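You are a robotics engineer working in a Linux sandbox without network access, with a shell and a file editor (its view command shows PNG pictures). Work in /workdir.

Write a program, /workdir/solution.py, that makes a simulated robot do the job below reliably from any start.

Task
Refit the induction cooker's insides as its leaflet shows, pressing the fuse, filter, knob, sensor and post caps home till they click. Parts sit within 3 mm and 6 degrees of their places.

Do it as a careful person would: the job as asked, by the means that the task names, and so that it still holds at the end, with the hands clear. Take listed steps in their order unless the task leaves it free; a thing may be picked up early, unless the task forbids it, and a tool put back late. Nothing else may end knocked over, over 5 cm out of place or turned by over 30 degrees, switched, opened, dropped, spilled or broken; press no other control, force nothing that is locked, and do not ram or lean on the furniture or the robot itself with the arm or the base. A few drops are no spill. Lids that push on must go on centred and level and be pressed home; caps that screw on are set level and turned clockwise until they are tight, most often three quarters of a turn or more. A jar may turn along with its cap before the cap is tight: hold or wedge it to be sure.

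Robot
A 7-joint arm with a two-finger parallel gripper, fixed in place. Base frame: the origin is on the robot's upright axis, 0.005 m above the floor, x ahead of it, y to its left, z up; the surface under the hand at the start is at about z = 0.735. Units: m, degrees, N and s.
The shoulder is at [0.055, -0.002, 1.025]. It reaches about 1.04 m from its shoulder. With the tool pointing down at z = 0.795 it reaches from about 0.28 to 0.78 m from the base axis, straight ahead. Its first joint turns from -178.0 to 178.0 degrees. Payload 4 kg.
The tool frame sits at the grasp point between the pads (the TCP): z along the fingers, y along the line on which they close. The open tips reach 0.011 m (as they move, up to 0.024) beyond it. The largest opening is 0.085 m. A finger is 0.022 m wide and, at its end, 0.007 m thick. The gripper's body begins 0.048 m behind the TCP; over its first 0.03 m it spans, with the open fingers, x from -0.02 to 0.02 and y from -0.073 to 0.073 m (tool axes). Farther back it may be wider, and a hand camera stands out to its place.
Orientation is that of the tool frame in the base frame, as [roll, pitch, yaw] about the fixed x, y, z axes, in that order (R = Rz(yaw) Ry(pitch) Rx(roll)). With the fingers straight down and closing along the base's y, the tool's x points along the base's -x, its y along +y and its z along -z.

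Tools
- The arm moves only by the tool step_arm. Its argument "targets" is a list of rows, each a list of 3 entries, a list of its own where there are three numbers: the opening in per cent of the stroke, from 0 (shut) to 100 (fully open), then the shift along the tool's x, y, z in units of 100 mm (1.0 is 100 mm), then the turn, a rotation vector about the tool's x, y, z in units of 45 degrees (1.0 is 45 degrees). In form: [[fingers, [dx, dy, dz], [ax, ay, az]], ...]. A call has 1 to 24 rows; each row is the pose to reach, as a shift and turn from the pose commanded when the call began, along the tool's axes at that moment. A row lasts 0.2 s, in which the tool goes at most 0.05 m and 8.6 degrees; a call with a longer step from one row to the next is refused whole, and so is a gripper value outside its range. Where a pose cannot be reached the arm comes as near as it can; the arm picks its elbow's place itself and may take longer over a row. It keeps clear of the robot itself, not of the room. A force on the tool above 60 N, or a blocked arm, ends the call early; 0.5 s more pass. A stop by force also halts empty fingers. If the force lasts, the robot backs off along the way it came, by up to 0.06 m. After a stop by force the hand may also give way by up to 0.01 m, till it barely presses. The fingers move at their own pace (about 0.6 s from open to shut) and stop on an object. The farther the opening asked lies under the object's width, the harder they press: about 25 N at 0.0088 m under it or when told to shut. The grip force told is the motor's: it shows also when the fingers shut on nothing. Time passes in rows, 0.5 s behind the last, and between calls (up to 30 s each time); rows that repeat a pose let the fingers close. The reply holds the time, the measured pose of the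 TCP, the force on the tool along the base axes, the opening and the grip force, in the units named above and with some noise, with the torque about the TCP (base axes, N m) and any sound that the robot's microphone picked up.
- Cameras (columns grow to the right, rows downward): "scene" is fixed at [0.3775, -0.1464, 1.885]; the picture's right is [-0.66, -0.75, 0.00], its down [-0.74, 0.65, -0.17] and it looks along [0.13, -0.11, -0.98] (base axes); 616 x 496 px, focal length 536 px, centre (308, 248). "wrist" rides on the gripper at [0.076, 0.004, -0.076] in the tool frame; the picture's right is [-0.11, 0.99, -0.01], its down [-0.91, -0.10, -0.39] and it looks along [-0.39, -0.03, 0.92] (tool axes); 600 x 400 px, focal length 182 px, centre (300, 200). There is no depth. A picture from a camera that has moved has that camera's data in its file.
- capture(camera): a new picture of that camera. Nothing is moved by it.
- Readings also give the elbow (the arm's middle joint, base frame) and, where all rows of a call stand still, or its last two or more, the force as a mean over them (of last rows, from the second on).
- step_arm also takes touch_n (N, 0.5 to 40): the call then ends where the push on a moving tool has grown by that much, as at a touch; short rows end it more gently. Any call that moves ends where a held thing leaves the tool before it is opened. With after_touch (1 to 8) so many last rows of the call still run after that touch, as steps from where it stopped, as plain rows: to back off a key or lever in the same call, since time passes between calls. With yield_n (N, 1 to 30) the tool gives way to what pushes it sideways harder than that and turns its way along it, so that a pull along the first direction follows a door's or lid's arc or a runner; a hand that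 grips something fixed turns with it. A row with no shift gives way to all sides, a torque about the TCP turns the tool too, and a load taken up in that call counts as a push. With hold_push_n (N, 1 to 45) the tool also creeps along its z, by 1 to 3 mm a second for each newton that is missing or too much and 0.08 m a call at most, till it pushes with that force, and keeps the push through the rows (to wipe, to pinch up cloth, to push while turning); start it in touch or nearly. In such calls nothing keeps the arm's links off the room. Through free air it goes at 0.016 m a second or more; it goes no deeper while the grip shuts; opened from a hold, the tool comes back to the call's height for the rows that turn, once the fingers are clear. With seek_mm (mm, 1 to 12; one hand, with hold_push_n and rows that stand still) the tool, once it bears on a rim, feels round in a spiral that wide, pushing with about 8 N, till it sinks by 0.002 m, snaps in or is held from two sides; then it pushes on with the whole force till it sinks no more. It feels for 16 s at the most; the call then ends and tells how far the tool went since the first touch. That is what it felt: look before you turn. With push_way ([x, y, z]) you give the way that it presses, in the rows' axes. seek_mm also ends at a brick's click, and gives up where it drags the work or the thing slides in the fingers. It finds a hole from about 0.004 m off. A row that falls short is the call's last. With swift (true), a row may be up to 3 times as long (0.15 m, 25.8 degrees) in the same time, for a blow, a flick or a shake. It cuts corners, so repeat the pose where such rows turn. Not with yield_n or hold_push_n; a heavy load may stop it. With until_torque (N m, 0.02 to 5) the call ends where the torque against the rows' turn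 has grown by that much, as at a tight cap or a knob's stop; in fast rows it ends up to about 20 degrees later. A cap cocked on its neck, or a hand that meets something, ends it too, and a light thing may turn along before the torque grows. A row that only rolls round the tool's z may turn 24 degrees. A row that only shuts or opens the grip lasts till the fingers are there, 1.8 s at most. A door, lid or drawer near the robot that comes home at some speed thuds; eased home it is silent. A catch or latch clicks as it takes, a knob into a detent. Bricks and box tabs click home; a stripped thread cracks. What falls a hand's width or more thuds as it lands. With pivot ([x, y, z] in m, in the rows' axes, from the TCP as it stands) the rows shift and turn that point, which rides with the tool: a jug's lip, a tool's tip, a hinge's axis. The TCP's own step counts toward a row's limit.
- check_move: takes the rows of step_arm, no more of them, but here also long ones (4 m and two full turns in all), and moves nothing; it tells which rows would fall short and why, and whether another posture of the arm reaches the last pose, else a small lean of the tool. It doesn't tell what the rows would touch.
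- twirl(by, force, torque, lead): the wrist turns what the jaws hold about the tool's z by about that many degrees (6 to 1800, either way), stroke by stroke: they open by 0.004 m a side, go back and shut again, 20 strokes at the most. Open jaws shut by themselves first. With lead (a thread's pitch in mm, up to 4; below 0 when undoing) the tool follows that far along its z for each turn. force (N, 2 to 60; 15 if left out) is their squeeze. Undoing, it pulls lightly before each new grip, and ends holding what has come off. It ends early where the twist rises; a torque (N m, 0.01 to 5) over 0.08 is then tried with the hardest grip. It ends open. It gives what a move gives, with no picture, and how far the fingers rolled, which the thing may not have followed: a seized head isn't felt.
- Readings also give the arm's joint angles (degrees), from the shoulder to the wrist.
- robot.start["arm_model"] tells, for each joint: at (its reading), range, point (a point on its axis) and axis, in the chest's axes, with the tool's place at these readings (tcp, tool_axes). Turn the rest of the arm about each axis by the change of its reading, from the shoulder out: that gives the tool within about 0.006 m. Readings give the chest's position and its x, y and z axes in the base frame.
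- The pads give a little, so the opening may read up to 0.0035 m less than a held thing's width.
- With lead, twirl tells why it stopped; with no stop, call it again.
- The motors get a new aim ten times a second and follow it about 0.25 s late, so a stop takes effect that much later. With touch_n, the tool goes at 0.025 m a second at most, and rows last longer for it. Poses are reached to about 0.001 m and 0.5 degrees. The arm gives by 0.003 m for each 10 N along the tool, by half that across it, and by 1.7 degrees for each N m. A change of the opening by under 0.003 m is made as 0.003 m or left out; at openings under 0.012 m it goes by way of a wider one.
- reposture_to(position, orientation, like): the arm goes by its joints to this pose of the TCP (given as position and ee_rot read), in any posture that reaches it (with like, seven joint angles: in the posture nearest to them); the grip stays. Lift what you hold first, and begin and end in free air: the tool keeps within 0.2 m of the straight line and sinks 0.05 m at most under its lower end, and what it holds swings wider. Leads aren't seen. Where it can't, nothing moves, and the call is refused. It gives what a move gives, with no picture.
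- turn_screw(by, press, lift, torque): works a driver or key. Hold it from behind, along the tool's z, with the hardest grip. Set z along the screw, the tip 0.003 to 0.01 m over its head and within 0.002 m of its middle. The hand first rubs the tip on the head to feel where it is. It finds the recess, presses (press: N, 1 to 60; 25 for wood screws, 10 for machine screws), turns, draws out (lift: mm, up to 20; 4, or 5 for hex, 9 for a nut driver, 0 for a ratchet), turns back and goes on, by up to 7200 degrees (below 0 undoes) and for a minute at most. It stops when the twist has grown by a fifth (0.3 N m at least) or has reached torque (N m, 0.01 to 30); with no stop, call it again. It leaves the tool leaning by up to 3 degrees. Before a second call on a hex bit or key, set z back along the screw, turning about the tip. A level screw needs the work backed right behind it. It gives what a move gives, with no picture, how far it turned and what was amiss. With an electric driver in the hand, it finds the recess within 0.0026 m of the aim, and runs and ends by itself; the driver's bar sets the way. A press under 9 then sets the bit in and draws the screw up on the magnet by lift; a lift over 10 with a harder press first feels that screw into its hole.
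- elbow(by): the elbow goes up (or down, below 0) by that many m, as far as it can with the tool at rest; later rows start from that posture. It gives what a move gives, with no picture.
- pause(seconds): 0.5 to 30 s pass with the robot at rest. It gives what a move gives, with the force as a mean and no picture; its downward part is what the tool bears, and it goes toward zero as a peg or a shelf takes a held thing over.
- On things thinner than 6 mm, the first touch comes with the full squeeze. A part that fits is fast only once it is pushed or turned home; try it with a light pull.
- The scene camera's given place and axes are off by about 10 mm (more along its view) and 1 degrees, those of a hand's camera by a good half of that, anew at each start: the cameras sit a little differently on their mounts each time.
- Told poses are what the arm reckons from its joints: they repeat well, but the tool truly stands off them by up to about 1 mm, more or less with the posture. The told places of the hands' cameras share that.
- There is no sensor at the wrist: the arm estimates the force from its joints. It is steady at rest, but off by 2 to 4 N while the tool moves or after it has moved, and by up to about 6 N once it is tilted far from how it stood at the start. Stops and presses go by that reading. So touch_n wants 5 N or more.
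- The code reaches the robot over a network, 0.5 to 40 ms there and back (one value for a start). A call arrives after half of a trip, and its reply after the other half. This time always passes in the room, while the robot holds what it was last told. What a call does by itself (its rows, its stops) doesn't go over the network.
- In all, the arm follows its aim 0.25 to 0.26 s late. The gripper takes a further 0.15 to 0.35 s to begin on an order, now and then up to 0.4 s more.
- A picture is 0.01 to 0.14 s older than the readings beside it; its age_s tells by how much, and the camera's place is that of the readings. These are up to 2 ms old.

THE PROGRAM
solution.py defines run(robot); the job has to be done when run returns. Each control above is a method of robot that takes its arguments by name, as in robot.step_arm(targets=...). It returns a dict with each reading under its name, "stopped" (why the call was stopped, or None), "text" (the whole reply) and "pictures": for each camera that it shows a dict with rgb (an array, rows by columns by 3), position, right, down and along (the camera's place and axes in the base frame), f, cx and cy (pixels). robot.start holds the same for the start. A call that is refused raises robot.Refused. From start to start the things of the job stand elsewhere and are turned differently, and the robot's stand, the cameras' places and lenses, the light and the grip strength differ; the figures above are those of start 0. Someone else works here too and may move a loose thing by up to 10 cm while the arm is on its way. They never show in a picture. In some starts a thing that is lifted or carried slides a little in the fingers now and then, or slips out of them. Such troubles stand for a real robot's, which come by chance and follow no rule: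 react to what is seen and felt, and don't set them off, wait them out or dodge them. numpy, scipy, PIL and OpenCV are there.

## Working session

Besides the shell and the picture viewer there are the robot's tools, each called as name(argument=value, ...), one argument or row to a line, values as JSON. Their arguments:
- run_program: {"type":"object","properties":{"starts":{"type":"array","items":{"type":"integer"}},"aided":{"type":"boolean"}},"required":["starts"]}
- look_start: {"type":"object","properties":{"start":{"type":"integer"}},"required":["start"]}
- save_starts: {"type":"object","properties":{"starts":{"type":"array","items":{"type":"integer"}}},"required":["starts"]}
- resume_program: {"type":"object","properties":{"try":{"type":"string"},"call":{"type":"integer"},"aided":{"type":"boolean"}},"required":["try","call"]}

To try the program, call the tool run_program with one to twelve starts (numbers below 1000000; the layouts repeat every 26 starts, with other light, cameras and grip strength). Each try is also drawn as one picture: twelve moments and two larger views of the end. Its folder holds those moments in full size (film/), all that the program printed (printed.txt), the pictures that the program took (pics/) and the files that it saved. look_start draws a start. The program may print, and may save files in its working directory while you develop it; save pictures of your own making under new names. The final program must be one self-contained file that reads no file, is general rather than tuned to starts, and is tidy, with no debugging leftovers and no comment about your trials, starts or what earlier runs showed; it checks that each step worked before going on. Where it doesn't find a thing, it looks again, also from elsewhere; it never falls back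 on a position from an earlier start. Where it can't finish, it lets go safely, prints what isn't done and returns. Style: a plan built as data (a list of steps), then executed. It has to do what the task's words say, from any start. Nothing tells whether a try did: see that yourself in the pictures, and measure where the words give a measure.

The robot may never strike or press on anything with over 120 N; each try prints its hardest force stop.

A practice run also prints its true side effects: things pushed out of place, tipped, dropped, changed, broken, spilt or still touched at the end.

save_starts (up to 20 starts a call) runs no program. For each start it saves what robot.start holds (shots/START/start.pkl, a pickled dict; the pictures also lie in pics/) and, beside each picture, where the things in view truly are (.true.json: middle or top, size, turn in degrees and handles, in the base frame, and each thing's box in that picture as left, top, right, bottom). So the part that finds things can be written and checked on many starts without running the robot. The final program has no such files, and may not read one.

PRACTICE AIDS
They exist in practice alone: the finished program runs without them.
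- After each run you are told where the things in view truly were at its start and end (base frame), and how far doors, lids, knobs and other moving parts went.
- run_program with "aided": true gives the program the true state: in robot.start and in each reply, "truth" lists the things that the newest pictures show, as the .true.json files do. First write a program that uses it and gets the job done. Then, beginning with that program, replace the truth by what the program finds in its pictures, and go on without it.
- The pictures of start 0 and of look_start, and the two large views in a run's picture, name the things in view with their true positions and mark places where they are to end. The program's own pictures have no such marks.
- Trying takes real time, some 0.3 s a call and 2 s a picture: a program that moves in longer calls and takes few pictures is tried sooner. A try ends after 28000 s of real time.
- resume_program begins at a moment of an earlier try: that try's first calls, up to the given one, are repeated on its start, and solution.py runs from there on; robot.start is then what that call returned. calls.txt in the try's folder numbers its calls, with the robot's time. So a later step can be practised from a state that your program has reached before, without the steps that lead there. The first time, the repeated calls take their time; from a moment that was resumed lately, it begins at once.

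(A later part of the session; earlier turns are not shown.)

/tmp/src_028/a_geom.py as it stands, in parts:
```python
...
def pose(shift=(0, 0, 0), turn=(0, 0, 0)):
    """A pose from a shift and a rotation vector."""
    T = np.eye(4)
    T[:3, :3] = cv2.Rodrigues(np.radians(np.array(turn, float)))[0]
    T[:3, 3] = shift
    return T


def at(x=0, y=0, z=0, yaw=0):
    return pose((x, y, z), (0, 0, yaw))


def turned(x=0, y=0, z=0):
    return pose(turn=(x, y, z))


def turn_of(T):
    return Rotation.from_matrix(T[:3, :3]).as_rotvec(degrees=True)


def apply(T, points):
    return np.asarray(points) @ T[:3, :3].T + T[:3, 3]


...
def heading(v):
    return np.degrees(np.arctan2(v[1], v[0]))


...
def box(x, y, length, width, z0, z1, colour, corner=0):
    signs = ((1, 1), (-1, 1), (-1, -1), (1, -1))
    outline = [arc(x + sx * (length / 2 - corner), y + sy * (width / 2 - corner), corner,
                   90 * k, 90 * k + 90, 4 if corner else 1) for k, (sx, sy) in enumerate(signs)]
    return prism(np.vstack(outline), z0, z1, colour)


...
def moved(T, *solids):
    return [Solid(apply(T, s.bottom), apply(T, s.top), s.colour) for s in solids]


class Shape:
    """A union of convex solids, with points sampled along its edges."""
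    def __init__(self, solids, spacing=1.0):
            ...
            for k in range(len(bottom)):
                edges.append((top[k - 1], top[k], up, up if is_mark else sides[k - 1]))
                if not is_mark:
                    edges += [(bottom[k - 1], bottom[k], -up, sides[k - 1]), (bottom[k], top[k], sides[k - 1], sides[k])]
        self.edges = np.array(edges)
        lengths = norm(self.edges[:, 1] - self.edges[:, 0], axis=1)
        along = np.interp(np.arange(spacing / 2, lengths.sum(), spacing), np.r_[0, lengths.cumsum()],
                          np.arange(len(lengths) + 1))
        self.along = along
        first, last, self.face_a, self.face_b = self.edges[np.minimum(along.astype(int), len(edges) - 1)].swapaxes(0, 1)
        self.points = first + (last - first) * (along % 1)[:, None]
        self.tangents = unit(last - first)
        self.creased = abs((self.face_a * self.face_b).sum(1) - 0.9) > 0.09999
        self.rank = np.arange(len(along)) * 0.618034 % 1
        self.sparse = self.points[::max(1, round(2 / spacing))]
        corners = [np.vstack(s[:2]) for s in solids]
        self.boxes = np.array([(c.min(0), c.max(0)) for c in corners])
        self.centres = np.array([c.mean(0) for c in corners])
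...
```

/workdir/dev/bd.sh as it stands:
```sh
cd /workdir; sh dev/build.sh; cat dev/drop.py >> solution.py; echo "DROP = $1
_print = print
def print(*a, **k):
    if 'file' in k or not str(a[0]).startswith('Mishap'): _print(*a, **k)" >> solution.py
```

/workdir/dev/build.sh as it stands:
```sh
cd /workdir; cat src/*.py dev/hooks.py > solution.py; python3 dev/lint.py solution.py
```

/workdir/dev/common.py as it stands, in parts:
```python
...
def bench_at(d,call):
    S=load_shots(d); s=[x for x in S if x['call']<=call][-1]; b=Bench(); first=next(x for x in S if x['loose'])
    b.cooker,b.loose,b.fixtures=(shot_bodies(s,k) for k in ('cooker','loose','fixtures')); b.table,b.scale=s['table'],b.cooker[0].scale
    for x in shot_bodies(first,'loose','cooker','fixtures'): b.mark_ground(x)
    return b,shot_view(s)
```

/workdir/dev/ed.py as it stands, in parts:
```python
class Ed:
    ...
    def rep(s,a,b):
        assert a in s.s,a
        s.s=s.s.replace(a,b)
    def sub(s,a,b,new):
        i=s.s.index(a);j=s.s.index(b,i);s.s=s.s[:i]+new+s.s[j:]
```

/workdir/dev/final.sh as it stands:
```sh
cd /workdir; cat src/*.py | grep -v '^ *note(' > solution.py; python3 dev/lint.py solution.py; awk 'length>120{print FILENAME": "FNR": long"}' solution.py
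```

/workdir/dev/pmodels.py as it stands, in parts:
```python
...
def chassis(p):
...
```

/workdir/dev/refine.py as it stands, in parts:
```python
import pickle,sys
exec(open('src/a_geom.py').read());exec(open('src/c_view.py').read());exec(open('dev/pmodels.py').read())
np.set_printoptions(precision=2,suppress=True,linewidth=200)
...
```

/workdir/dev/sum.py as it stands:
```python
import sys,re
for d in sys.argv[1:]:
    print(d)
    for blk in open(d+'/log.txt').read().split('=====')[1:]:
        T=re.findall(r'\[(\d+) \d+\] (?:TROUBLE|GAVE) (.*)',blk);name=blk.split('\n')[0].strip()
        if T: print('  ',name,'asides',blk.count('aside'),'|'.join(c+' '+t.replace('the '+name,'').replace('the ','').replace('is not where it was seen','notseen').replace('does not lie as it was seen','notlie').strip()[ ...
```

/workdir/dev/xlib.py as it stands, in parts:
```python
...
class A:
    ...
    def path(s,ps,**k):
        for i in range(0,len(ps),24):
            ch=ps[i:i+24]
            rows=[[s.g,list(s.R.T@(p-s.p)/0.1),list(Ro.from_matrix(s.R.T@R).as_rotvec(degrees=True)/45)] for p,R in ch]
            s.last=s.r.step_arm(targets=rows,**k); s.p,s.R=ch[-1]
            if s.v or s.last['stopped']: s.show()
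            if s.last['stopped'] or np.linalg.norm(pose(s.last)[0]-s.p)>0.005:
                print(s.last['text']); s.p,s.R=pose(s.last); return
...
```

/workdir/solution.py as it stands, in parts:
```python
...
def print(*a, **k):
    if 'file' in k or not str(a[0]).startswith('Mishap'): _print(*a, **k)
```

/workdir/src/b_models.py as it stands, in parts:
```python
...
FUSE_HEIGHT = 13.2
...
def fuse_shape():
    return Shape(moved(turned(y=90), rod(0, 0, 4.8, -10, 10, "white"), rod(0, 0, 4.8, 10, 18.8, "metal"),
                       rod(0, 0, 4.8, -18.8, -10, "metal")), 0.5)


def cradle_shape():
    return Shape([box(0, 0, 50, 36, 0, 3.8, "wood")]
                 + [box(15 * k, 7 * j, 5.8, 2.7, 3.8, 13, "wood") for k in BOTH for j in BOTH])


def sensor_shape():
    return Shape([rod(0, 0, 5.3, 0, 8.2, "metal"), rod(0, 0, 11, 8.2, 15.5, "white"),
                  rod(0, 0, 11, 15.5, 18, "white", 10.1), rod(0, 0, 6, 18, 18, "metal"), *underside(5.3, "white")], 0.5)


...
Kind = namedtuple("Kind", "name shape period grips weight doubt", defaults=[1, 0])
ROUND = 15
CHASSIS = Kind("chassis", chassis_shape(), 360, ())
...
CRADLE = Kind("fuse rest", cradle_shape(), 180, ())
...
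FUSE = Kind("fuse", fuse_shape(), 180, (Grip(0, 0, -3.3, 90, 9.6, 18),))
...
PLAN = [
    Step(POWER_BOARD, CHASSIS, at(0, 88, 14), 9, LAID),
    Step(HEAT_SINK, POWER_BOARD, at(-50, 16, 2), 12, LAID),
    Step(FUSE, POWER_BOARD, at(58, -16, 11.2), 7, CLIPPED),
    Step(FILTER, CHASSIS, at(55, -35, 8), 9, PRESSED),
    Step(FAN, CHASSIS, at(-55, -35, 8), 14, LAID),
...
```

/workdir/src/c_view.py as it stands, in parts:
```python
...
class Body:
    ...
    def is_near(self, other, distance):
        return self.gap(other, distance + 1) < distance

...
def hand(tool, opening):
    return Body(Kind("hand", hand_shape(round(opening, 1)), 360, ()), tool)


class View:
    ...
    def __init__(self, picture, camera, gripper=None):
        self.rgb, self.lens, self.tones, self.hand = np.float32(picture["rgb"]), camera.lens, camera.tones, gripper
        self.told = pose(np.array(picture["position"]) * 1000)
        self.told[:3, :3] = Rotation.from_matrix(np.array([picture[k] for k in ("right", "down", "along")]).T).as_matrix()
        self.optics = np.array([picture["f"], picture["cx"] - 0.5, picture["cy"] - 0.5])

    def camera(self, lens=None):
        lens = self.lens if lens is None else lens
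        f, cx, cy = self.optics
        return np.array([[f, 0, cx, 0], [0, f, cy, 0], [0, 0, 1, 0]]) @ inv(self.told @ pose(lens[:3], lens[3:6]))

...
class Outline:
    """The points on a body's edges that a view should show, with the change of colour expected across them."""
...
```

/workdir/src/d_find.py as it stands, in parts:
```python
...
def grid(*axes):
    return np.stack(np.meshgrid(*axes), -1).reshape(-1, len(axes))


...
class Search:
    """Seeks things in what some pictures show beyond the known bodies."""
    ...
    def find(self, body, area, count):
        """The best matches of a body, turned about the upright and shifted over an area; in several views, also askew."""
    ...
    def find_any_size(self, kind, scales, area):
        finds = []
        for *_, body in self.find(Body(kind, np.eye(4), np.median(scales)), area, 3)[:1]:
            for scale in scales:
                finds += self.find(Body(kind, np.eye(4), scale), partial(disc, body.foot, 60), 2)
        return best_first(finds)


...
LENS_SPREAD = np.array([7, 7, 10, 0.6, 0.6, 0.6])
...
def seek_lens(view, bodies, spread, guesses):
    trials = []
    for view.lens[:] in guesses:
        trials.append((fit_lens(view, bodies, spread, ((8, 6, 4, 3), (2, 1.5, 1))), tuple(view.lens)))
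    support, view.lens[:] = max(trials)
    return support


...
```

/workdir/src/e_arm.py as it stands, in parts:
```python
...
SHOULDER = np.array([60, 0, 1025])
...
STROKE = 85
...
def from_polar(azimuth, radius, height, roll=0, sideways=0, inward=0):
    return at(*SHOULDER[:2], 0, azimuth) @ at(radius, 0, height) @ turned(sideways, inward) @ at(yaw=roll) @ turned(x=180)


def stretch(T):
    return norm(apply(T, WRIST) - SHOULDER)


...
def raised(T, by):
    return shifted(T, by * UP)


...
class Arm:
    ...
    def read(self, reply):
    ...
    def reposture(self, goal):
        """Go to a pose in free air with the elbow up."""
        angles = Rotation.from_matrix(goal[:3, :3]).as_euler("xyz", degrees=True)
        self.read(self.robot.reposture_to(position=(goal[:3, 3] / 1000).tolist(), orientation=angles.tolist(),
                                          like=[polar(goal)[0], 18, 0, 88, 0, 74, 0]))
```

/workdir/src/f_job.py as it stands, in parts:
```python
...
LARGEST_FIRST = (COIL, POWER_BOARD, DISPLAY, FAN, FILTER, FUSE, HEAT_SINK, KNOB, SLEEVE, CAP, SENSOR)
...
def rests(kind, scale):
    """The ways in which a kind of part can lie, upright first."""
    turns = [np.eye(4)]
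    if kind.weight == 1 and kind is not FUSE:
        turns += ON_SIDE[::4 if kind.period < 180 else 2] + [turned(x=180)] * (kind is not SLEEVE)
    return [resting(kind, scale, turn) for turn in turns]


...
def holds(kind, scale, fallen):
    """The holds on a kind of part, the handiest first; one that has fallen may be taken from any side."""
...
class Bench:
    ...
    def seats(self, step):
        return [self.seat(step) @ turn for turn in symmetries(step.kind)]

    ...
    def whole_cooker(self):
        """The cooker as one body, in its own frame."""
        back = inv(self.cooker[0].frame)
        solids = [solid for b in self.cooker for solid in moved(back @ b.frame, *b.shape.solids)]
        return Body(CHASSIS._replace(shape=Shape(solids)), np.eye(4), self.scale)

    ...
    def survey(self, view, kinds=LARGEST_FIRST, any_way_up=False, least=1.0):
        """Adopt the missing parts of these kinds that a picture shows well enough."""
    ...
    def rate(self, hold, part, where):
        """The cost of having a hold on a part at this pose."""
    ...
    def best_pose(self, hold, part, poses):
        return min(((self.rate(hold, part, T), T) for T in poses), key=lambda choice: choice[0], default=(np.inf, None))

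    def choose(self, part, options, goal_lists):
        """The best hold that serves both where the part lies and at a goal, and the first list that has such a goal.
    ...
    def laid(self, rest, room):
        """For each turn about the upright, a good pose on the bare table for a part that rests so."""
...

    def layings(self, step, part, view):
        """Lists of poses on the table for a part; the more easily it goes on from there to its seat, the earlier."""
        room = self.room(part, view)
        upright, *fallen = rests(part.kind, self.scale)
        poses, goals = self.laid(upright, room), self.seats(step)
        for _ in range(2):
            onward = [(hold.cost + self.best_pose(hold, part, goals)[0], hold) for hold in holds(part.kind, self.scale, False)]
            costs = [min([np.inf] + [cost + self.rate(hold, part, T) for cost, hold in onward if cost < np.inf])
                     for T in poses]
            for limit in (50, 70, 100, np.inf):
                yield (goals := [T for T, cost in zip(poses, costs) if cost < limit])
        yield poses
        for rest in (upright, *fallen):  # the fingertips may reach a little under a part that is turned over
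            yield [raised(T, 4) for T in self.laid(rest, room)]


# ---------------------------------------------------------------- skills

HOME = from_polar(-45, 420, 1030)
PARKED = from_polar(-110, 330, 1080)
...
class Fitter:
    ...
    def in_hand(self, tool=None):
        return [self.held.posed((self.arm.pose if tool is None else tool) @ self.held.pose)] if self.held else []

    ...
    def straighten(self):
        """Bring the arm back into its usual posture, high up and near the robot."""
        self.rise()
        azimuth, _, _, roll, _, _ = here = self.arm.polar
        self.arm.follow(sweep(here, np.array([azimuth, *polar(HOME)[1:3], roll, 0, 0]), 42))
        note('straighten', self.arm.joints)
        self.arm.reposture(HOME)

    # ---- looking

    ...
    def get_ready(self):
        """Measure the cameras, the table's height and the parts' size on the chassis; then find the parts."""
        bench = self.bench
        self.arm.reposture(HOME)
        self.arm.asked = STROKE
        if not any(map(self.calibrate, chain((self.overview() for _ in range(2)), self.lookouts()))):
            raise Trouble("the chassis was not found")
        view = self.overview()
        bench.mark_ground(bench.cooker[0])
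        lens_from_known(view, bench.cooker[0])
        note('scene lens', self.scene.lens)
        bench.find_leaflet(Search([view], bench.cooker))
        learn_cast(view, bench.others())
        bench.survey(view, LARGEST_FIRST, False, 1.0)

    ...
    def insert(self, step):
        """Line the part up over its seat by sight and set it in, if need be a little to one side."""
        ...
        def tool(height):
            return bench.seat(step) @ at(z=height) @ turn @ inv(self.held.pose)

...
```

```bash
cd /workdir && export OMP_NUM_THREADS=1 && cp -r src /tmp/src_036 && cat > /tmp/e.py <<'E'
import sys; sys.path.insert(0,'dev')
from ed import Ed
with Ed('src/f_job.py') as e:
    e.sub('''    def layings(self, step, part, view):''','''# ---------------------------------------------------------------- skills''','''    def graded(self, part, poses, goals, fallen=False):
        """Lists of those poses from which a part goes on to one of the goals, the easiest first."""
        onward = [(hold.cost + self.best_pose(hold, part, goals)[0], hold)
                  for hold in holds(part.kind, self.scale, fallen)]
        costs = [min([np.inf] + [cost + self.rate(hold, part, T) for cost, hold in onward if cost < np.inf])
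                 for T in poses]
        return [[T for T, cost in zip(poses, costs) if cost < limit] for limit in (50, 70, 100, 150, np.inf)]

    def layings(self, step, part, view):
        """Lists of poses on the table for a part; the more easily it goes on from there to its seat, the earlier."""
        room = self.room(part, view)
        upright, *fallen = (self.laid(rest, room) for rest in rests(part.kind, self.scale))
        direct = self.graded(part, upright, self.seats(step))
        yield from direct
        yield from self.graded(part, upright, direct[-1])
        yield upright
        yield [raised(T, 4) for T in upright]  # the fingertips may reach a little under a part that is turned over
        for poses in self.graded(part, sum(fallen, []), upright[::2], True) + fallen:
            yield [raised(T, 4) for T in poses]


''')
    e.rep('''        self.arm.reposture(HOME)

    # ---- looking''','''        for goal in (HOME, PARKED, from_polar(20, 420, 1030), from_polar(-45, 550, 1000)):
            with suppress(self.robot.Refused):
                self.arm.reposture(goal)
                break

    # ---- looking''')
E
python3 /tmp/e.py; cat dev/ed.py; grep -n "skills" -B6 -A3 src/f_job.py
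cat > /tmp/t1.py <<'E'
exec(open('dev/common.py').read())
def note(*a):
    if a[1]<1e9: print(*a)
for run,call in (('runs/035_start40', 359),('runs/035_start40', 410),('runs/035_start40', 462),('runs/035_start40', 986)):
    b,view=bench_at(run,call)
    part=b.loose[-1]; step=PLAN[len(b.cooker)-1]
    print(part.kind.name, part.middle, part.pose[:3,2])
    t=time.time()
    hold,poses=b.choose(part, holds(part.kind, b.scale, True), b.layings(step, part, view))
    print(time.time()-t, hold and hold[1:], poses and b.best_pose(hold,part,poses)[1][:3,2])
E
python3 /tmp/t1.py
```

```text
class Ed:
    def __init__(s,p): s.p='/workdir/'+p; s.s=open(s.p).read()
    def __enter__(s): return s
    def __exit__(s,t,*a):
        if t is None: open(s.p,'w').write(s.s)
    def rep(s,a,b):
        assert a in s.s,a
        s.s=s.s.replace(a,b)
    def sub(s,a,b,new):
        i=s.s.index(a);j=s.s.index(b,i);s.s=s.s[:i]+new+s.s[j:]
277-        yield upright
278-        yield [raised(T, 4) for T in upright]  # the fingertips may reach a little under a part that is turned over
279-        for poses in self.graded(part, sum(fallen, []), upright[::2], True) + fallen:
280-            yield [raised(T, 4) for T in poses]
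281-
282-
283:# ---------------------------------------------------------------- skills
284-
285-HOME = from_polar(-45, 420, 1030)
286-PARKED = from_polar(-110, 330, 1080)
knob [ 567.49 -307.16  745.36] [-0. -0. -1.]
hold 232.21752702146475 10 ((np.float64(24.739047106562012), np.float64(30.739047106562012), np.float64(210.0)), array([-30.04, 591.83, 765.98,  96.04, -29.83,  -3.16]))
21.74002766609192 (np.float64(24.739047106562012), np.float64(30.739047106562012), np.float64(210.0)) [0.5  0.87 0.  ]
knob [ 523.81 -289.07  750.07] [-0.5  -0.87  0.06]
hold 123.60951286867216 24 ((np.float64(24.739047106562012), np.float64(30.739047106562012), np.float64(90.0)), array([-34.01, 548.49, 763.13,  91.44,  56.35,   6.64]))
8.305389642715454 (np.float64(24.739047106562012), np.float64(30.739047106562012), np.float64(90.0)) [0. 0. 1.]
knob [ 530.28 -301.19  749.97] [-0.86  0.5   0.05]
hold 196.76769103960245 24 ((np.float64(24.739047106562012), np.float64(30.739047106562012), np.float64(127.0)), array([ -32.47,  541.34,  767.87, -175.23,   -5.97,  -27.28]))
9.178422689437866 (np.float64(24.739047106562012), np.float64(30.739047106562012), np.float64(127.0)) [0. 0. 1.]
post cap [ 532.54 -283.08  746.3 ] [-0.27  0.96 -0.  ]
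hold 110.71313221986634 24 ((np.float64(16.041725858161307), np.float64(22.041725858161307), np.float64(97.0)), array([-29.65, 538.3 , 764.44, -44.58, -42.12, -42.73]))
13.013763189315796 (np.float64(16.041725858161307), np.float64(22.041725858161307), np.float64(97.0)) [0. 0. 1.]
```

```bash
cd /workdir && sh dev/bd.sh "{'post cap': 1, 'knob': 1}"
```

```text
unused ['NAMES']
no such attr set() unused attr {'__getattr__'}
```

run_program(
  starts=[40,42,51],
  aided=true,
)

```text
start 40: the program ran to its end; ended at 1451 s after 937 calls; force stops 0; side effects: none; picture: runs/036_start40/film.png
truly, at the start (base frame, m): cooker chassis middle [0.475, -0.413, 0.766], turned -137.0 degrees; power board middle [0.788, -0.347, 0.751], turned 113.0 degrees; heat sink middle [0.606, -0.287, 0.749], turned 27.0 degrees; cooling fan middle [0.672, -0.178, 0.746], turned -108.0 degrees; display board middle [0.505, -0.135, 0.746], turned -109.0 degrees; induction coil middle [0.259, -0.671, 0.746], turned -122.0 degrees; blue sleeve middle [0.124, -0.546, 0.751], turned 154.0 degrees; blue sleeve middle [0.395, -0.716, 0.751], turned -51.0 degrees; blue sleeve middle [0.545, -0.227, 0.751], turned 67.0 degrees; ceramic fuse middle [0.371, -0.229, 0.75], turned -23.0 degrees; mains filter middle [0.294, -0.311, 0.749], turned 30.0 degrees; red dial knob middle [0.62, -0.086, 0.744], turned -26.0 degrees; heat sensor middle [0.278, -0.495, 0.746], turned -7.0 degrees; green post cap middle [0.133, -0.481, 0.744], turned -173.0 degrees; green post cap middle [0.077, -0.597, 0.744], turned -36.0 degrees; green post cap middle [0.2, -0.556, 0.744], turned -161.0 degrees
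truly, at the end (base frame, m): cooker chassis middle [0.474, -0.413, 0.766], turned -137.0 degrees; power board middle [0.532, -0.475, 0.764], turned -137.0 degrees; heat sink middle [0.577, -0.454, 0.765], turned 43.0 degrees; cooling fan middle [0.491, -0.351, 0.754], turned -137.0 degrees; display board middle [0.397, -0.33, 0.76], turned -137.0 degrees; induction coil middle [0.472, -0.41, 0.79], turned -137.0 degrees; blue sleeve middle [0.421, -0.355, 0.768], turned -163.0 degrees; blue sleeve middle [0.433, -0.493, 0.768], turned -99.0 degrees; blue sleeve middle [0.559, -0.378, 0.768], turned 62.0 degrees; mains filter middle [0.412, -0.424, 0.757], turned -137.0 degrees; red dial knob middle [0.365, -0.359, 0.767], turned 118.0 degrees; heat sensor middle [0.481, -0.419, 0.8], turned 8.0 degrees; green post cap middle [0.559, -0.378, 0.794], turned 79.0 degrees; green post cap middle [0.433, -0.494, 0.794], turned 78.0 degrees; green post cap middle [0.421, -0.355, 0.794], turned -92.0 degrees
All parts are fitted.

start 42: the program ran to its end; ended at 1867 s after 1080 calls; force stops 0; side effects: none; picture: runs/036_start42/film.png
truly, at the start (base frame, m): cooker chassis middle [0.376, -0.448, 0.774], turned -127.0 degrees; power board middle [0.588, -0.299, 0.758], turned -28.0 degrees; heat sink middle [0.617, -0.204, 0.757], turned -176.0 degrees; cooling fan middle [0.578, -0.04, 0.753], turned -34.0 degrees; display board middle [0.436, -0.219, 0.754], turned -143.0 degrees; induction coil middle [0.262, -0.664, 0.753], turned -142.0 degrees; blue sleeve middle [0.127, -0.489, 0.758], turned 41.0 degrees; blue sleeve middle [0.174, -0.584, 0.758], turned 92.0 degrees; blue sleeve middle [0.248, -0.314, 0.758], turned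 -4.0 degrees; ceramic fuse middle [0.639, -0.129, 0.757], turned 162.0 degrees; mains filter middle [0.075, -0.575, 0.756], turned -173.0 degrees; red dial knob middle [0.15, -0.543, 0.752], turned -128.0 degrees; heat sensor middle [0.206, -0.535, 0.753], turned -115.0 degrees; green post cap middle [0.161, -0.751, 0.752], turned 42.0 degrees; green post cap middle [0.681, -0.194, 0.752], turned -46.0 degrees; green post cap middle [0.318, -0.235, 0.752], turned 112.0 degrees
truly, at the end (base frame, m): cooker chassis middle [0.376, -0.448, 0.774], turned -127.0 degrees; power board middle [0.445, -0.499, 0.772], turned -127.0 degrees; heat sink middle [0.487, -0.469, 0.773], turned 53.0 degrees; cooling fan middle [0.381, -0.384, 0.761], turned -37.0 degrees; display board middle [0.284, -0.379, 0.768], turned -127.0 degrees; induction coil middle [0.373, -0.447, 0.799], turned -127.0 degrees; blue sleeve middle [0.349, -0.537, 0.776], turned 50.0 degrees; blue sleeve middle [0.313, -0.401, 0.776], turned 115.0 degrees; ceramic fuse middle [0.398, -0.536, 0.77], turned 53.0 degrees; mains filter middle [0.316, -0.471, 0.764], turned -127.0 degrees; red dial knob middle [0.257, -0.414, 0.775], turned -94.0 degrees; heat sensor middle [0.383, -0.454, 0.808], turned -89.0 degrees; green post cap middle [0.35, -0.537, 0.802], turned -71.0 degrees; green post cap middle [0.335, -0.384, 0.761], turned -139.0 degrees; green post cap middle [0.454, -0.399, 0.802], turned -15.0 degrees
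GAVE UP the post cap could not be fitted
All parts are fitted.

start 51: the program ran to its end; ended at 1684 s after 993 calls; force stops 0; side effects: none; picture: runs/036_start51/film.png
truly, at the start (base frame, m): cooker chassis middle [0.501, -0.116, 0.77], turned 94.0 degrees; power board middle [0.715, 0.233, 0.755], turned 69.0 degrees; heat sink middle [0.673, 0.077, 0.753], turned -145.0 degrees; cooling fan middle [0.471, 0.057, 0.75], turned -109.0 degrees; display board middle [0.389, 0.137, 0.751], turned -94.0 degrees; induction coil middle [0.601, -0.448, 0.75], turned 75.0 degrees; blue sleeve middle [0.403, -0.619, 0.755], turned -113.0 degrees; blue sleeve middle [0.712, -0.017, 0.755], turned 31.0 degrees; blue sleeve middle [0.489, -0.336, 0.755], turned -30.0 degrees; ceramic fuse middle [0.392, -0.506, 0.754], turned 99.0 degrees; mains filter middle [0.457, 0.237, 0.753], turned -103.0 degrees; red dial knob middle [0.482, -0.492, 0.749], turned -36.0 degrees; heat sensor middle [0.529, -0.62, 0.75], turned 132.0 degrees; green post cap middle [0.609, 0.18, 0.749], turned -56.0 degrees; green post cap middle [0.4, -0.393, 0.749], turned -14.0 degrees; green post cap middle [0.443, -0.342, 0.749], turned 27.0 degrees
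truly, at the end (base frame, m): cooker chassis middle [0.501, -0.116, 0.77], turned 94.0 degrees; power board middle [0.42, -0.121, 0.768], turned 94.0 degrees; heat sink middle [0.408, -0.169, 0.769], turned 94.0 degrees; cooling fan middle [0.537, -0.166, 0.758], turned -86.0 degrees; display board middle [0.611, -0.109, 0.764], turned 94.0 degrees; induction coil middle [0.505, -0.116, 0.793], turned 94.0 degrees; blue sleeve middle [0.465, -0.036, 0.772], turned -68.0 degrees; blue sleeve middle [0.576, -0.112, 0.772], turned 170.0 degrees; blue sleeve middle [0.476, -0.2, 0.772], turned -21.0 degrees; ceramic fuse middle [0.431, -0.066, 0.766], turned -86.0 degrees; mains filter middle [0.531, -0.063, 0.761], turned 94.0 degrees; red dial knob middle [0.608, -0.067, 0.77], turned -95.0 degrees; heat sensor middle [0.493, -0.117, 0.802], turned -151.0 degrees; green post cap middle [0.465, -0.037, 0.797], turned 26.0 degrees; green post cap middle [0.506, -0.067, 0.757], turned -9.0 degrees; green post cap middle [0.476, -0.2, 0.797], turned 95.0 degrees
GAVE UP the post cap could not be fitted
All parts are fitted.
```

```bash
cd /workdir && python3 dev/sum.py runs/036_*
```

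```text
runs/036_start40
   knob asides 1 267 DROPPED knob
   post cap asides 0 578 DROPPED post cap
   post cap asides 0 671 DROPPED post cap
   post cap asides 2 763 DROPPED post cap
runs/036_start42
   knob asides 2 264 DROPPED knob
   post cap asides 1 632 DROPPED post cap|673 notlie
   post cap asides 1 820 DROPPED post cap|837 notseen
   post cap asides 0 981 DROPPED post cap|1012 hand cannot get at|1049 hand cannot get at|1075 notseen|1075 UP  could not be fitted
runs/036_start51
   knob asides 0 278 DROPPED knob
   post cap asides 0 559 DROPPED post cap
   post cap asides 0 652 notlie|682 DROPPED post cap|703 notseen
   post cap asides 0 831 notseen|885 notseen|943 notseen|988 was not found|988 UP  could not be fitted
```

```bash
cd /workdir && sh dev/final.sh; awk 'length>120{print FNR": "$0}' solution.py; wc solution.py; cat dev/lint.py
```

```text
unused ['run']
no such attr set() unused attr {'__init__', 'run'}
solution.py: 130: long
solution.py: 206: long
solution.py: 344: long
solution.py: 482: long
solution.py: 595: long
solution.py: 607: long
solution.py: 733: long
solution.py: 815: long
solution.py: 886: long
solution.py: 909: long
solution.py: 910: long
solution.py: 929: long
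solution.py: 933: long
solution.py: 1158: long
solution.py: 1204: long
solution.py: 1260: long
solution.py: 1370: long
solution.py: 1509: long
solution.py: 1718: long
130:                     edges += [(bottom[k - 1], bottom[k], -up, sides[k - 1]), (bottom[k], top[k], sides[k - 1], sides[k])]
206:                    box(55 + 24.45 * k, -35, 2.1, 28.8, 8, 17, "white"), box(55, -35 + 15.45 * k, 51, 2.1, 8, 17, "white")]
344: LOADED_CRADLE = Kind("fuse on its rest", Shape(CRADLE.shape.solids + moved(at(z=FUSE_HEIGHT), *fuse_shape().solids)), 180, ())
482:         self.told[:3, :3] = Rotation.from_matrix(np.array([picture[k] for k in ("right", "down", "along")]).T).as_matrix()
595:     """The move that brings the bodies, as one, onto their edges; spread is the error expected along and about the axes."""
607:         outlines = [Outline(body, view, [b for b in (*now, *others) if b is not body]) for view in views for body in now]
733:         u, v, depth = np.float32(self.view.camera() @ frames).swapaxes(0, 1) @ np.float32(np.c_[patch.points, patch.inside * 0 + 1].T)
815:         """The best matches of a body, turned about the upright and shifted over an area; in several views, also askew."""
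886:     return seek_lens(view, [view.hand], (10, 10, 10, 0.02, 0.02, 0.02), grid(*[(-7, 0, 7)] * 2, (-12, 0, 12), *[[0]] * 3))
909:     finds = Search([view]).find_any_size(CHASSIS, chassis.scale * np.arange(0.94, 1.07, 0.03), partial(disc, chassis.foot, 90))
910:     guesses = [np.r_[apply(inv(view.told) @ chassis.frame @ inv(find.body.frame), view.eye), 0, 0, 0] for find in finds[:4]]
929:     return np.array([azimuth, norm((T[:3, 3] - SHOULDER)[:2]), T[2, 3], heading((turned(*-lean) @ local)[:, 0]), *lean[:2]])
933:     return at(*SHOULDER[:2], 0, azimuth) @ at(radius, 0, height) @ turned(sideways, inward) @ at(yaw=roll) @ turned(x=180)
1158:             finds = Search([view], others + self.fixtures).find(self.whole_cooker(), partial(disc, chassis.foot, 160), 3)
1204:         self.fixtures = [b for b in self.fixtures if not (b.kind is CRADLE and part.kind is FUSE and b.is_near(part, 2))]
1260:         return (40 / room + 8 * snags ** 2 + 30 * overload + abs(roll) / 40 + 2 * max(0, abs(roll) - 160) + max(0, inward)
1370:         return [hand(tool, round(min(self.arm.opening, self.arm.asked + STROKE * bool(self.held)))), *self.in_hand(tool)]
1509:         """Go over a loose part and find it from close by; if it may have been moved or have fallen, from three sides."""
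1718:             search, turning = Search([view], bench.cooker + elsewhere), (1, 1, 1, 1, 1, 0.001 if part.period == ROUND else 1)
 1797 10719 86561 solution.py
import ast,builtins,sys,symtable,re
src=open(sys.argv[1]).read();top=symtable.symtable(src,'s','exec');G={s.get_name() for s in top.get_symbols() if s.is_assigned() or s.is_imported() or s.is_namespace()};used=set()
def walk(t):
    for s in t.get_symbols():
        if s.is_referenced() and (s.is_global() or t is top):
            used.add(s.get_name())
            if s.get_name() not in G and not hasattr(builtins,s.get_name()): print('undefined',s.get_name(),t.get_name())
    for c in t.get_children(): walk(c)
walk(top);print('unused',sorted(G-used))
T=ast.parse(src);defs={n.name for n in ast.walk(T) if isinstance(n,ast.FunctionDef)}|{n.attr for n in ast.walk(T) if isinstance(n,ast.Attribute) and isinstance(n.ctx,ast.Store)}
loads={n.attr for n in ast.walk(T) if isinstance(n,ast.Attribute) and isinstance(n.ctx,ast.Load)}|{n.id for n in ast.walk(T) if isinstance(n,ast.Name)}
print('no such attr',{n.attr for n in ast.walk(T) if isinstance(n,ast.Attribute) and ast.unparse(n.value) in('self','bench','arm','self.bench','self.arm','view','search','part','body') and n.attr not in defs},'unused attr',defs-loads)
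```

```bash
cd /workdir && export OMP_NUM_THREADS=1 && cat > /tmp/e.py <<'E'
import sys; sys.path.insert(0,'dev')
from ed import Ed
with Ed('src/a_geom.py') as e:
    e.rep('''                    edges += [(bottom[k - 1], bottom[k], -up, sides[k - 1]), (bottom[k], top[k], sides[k - 1], sides[k])]
        self.edges = np.array(edges)
        lengths = norm(self.edges[:, 1] - self.edges[:, 0], axis=1)
''','''                    edges.append((bottom[k - 1], bottom[k], -up, sides[k - 1]))
                    edges.append((bottom[k], top[k], sides[k - 1], sides[k]))
        edges = np.array(edges)
        lengths = norm(edges[:, 1] - edges[:, 0], axis=1)
''')
    e.rep('''        self.along = along
''','')
    e.rep('self.edges[np.minimum','edges[np.minimum')
with Ed('src/b_models.py') as e:
    e.rep('''                   box(55 + 24.45 * k, -35, 2.1, 28.8, 8, 17, "white"), box(55, -35 + 15.45 * k, 51, 2.1, 8, 17, "white")]''',
'''                   box(55 + 24.45 * k, -35, 2.1, 28.8, 8, 17, "white"),
                   box(55, -35 + 15.45 * k, 51, 2.1, 8, 17, "white")]''')
    e.rep('''LOADED_CRADLE = Kind("fuse on its rest", Shape(CRADLE.shape.solids + moved(at(z=FUSE_HEIGHT), *fuse_shape().solids)), 180, ())''',
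'''LOADED_CRADLE = Kind("fuse on its rest", loaded_cradle_shape(), 180, ())''')
    e.rep('''def sensor_shape():''','''def loaded_cradle_shape():
    return Shape(cradle_shape().solids + moved(at(z=FUSE_HEIGHT), *fuse_shape().solids))


def sensor_shape():''')
with Ed('src/c_view.py') as e:
    e.rep('''        self.told = pose(np.array(picture["position"]) * 1000)
        self.told[:3, :3] = Rotation.from_matrix(np.array([picture[k] for k in ("right", "down", "along")]).T).as_matrix()
''','''        axes = np.transpose([picture[name] for name in ("right", "down", "along")])
        self.told = pose(np.array(picture["position"]) * 1000, turn_of(axes))
''')
    e.rep('''    """The move that brings the bodies, as one, onto their edges; spread is the error expected along and about the axes."""''',
'''    """The move that brings the bodies, as one, onto their edges; it is expected within spread, given in the axes."""''')
    e.rep('''        outlines = [Outline(body, view, [b for b in (*now, *others) if b is not body]) for view in views for body in now]''',
'''        outlines = [Outline(body, view, [b for b in (*now, *others) if b is not body])
                    for view in views for body in now]''')
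with Ed('src/d_find.py') as e:
    e.rep('''        u, v, depth = np.float32(self.view.camera() @ frames).swapaxes(0, 1) @ np.float32(np.c_[patch.points, patch.inside * 0 + 1].T)''',
'''        points = np.float32(np.c_[patch.points, np.ones(len(patch.points))])
        u, v, depth = np.float32(self.view.camera() @ frames).swapaxes(0, 1) @ points.T''')
    e.rep('''        """The best matches of a body, turned about the upright and shifted over an area; in several views, also askew."""''',
'''        """The best matches of a body, turned and shifted over an area; with several views, it may also lie askew."""''')
    e.rep('''    return seek_lens(view, [view.hand], (10, 10, 10, 0.02, 0.02, 0.02), grid(*[(-7, 0, 7)] * 2, (-12, 0, 12), *[[0]] * 3))''',
'''    guesses = grid((-7, 0, 7), (-7, 0, 7), (-12, 0, 12), [0], [0], [0])
    return seek_lens(view, [view.hand], (10, 10, 10, 0.02, 0.02, 0.02), guesses)''')
    e.rep('''    finds = Search([view]).find_any_size(CHASSIS, chassis.scale * np.arange(0.94, 1.07, 0.03), partial(disc, chassis.foot, 90))
    guesses = [np.r_[apply(inv(view.told) @ chassis.frame @ inv(find.body.frame), view.eye), 0, 0, 0] for find in finds[:4]]
    return seek_lens(view, [chassis], 2 * LENS_SPREAD, [np.zeros(6)] + [g for g in guesses if norm(g) < 120])''',
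'''    scales = chassis.scale * np.arange(0.94, 1.07, 0.03)
    finds = Search([view]).find_any_size(CHASSIS, scales, partial(disc, chassis.foot, 90))
    shifts = [apply(inv(view.told) @ chassis.frame @ inv(find.body.frame), view.eye) for find in finds[:4]]
    guesses = [np.zeros(6)] + [np.r_[shift, 0, 0, 0] for shift in shifts if norm(shift) < 120]
    return seek_lens(view, [chassis], 2 * LENS_SPREAD, guesses)''')
with Ed('src/e_arm.py') as e:
    e.rep('''    return np.array([azimuth, norm((T[:3, 3] - SHOULDER)[:2]), T[2, 3], heading((turned(*-lean) @ local)[:, 0]), *lean[:2]])''',
'''    roll = heading((turned(*-lean) @ local)[:, 0])
    return np.array([azimuth, norm((T[:3, 3] - SHOULDER)[:2]), T[2, 3], roll, *lean[:2]])''')
    e.rep('''    return at(*SHOULDER[:2], 0, azimuth) @ at(radius, 0, height) @ turned(sideways, inward) @ at(yaw=roll) @ turned(x=180)''',
'''    place = at(*SHOULDER[:2], 0, azimuth) @ at(radius, 0, height)
    return place @ turned(sideways, inward) @ at(yaw=roll) @ turned(x=180)''')
with Ed('src/f_job.py') as e:
    e.rep('''            finds = Search([view], others + self.fixtures).find(self.whole_cooker(), partial(disc, chassis.foot, 160), 3)
''','''            search = Search([view], others + self.fixtures)
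            finds = search.find(self.whole_cooker(), partial(disc, chassis.foot, 160), 3)
''')
    e.rep('''        self.fixtures = [b for b in self.fixtures if not (b.kind is CRADLE and part.kind is FUSE and b.is_near(part, 2))]''',
'''        if part.kind is FUSE:
            self.fixtures = [b for b in self.fixtures if not (b.kind is CRADLE and b.is_near(part, 2))]''')
    e.rep('''        return (40 / room + 8 * snags ** 2 + 30 * overload + abs(roll) / 40 + 2 * max(0, abs(roll) - 160) + max(0, inward)
                + max(0, stretch(tool) - 680) / 3 + max(0, 380 - stretch(tool)) + 150 * abs(tool[2, 1]))''',
'''        twist = abs(roll) / 40 + 2 * max(0, abs(roll) - 160) + max(0, inward) + 150 * abs(tool[2, 1])
        reach = max(0, stretch(tool) - 680) / 3 + max(0, 380 - stretch(tool))
        return 40 / room + 8 * snags ** 2 + 30 * overload + twist + reach''')
    e.rep('''        return [hand(tool, round(min(self.arm.opening, self.arm.asked + STROKE * bool(self.held)))), *self.in_hand(tool)]''',
'''        opening = self.arm.opening if self.held else min(self.arm.opening, self.arm.asked)
        return [hand(tool, round(opening)), *self.in_hand(tool)]''')
    e.rep('''        """Go over a loose part and find it from close by; if it may have been moved or have fallen, from three sides."""''',
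'''        """Go over a loose part and find it from close by; if it may have moved or fallen, from three sides."""''')
    e.rep('''            search, turning = Search([view], bench.cooker + elsewhere), (1, 1, 1, 1, 1, 0.001 if part.period == ROUND else 1)
''','''            search = Search([view], bench.cooker + elsewhere)
            turning = (1, 1, 1, 1, 1, 0.001 if part.period == ROUND else 1)
''')
    e.rep('bench.survey(view, LARGEST_FIRST, False, 1.0)','bench.survey(view)')
E
python3 /tmp/e.py; sh dev/final.sh; wc solution.py; python3 -c "import solution"; sh dev/build.sh
```

```text
unused ['run']
no such attr set() unused attr {'__init__', 'run'}
 1814 10740 86839 solution.py
unused ['NAMES']
no such attr set() unused attr {'__getattr__'}
```

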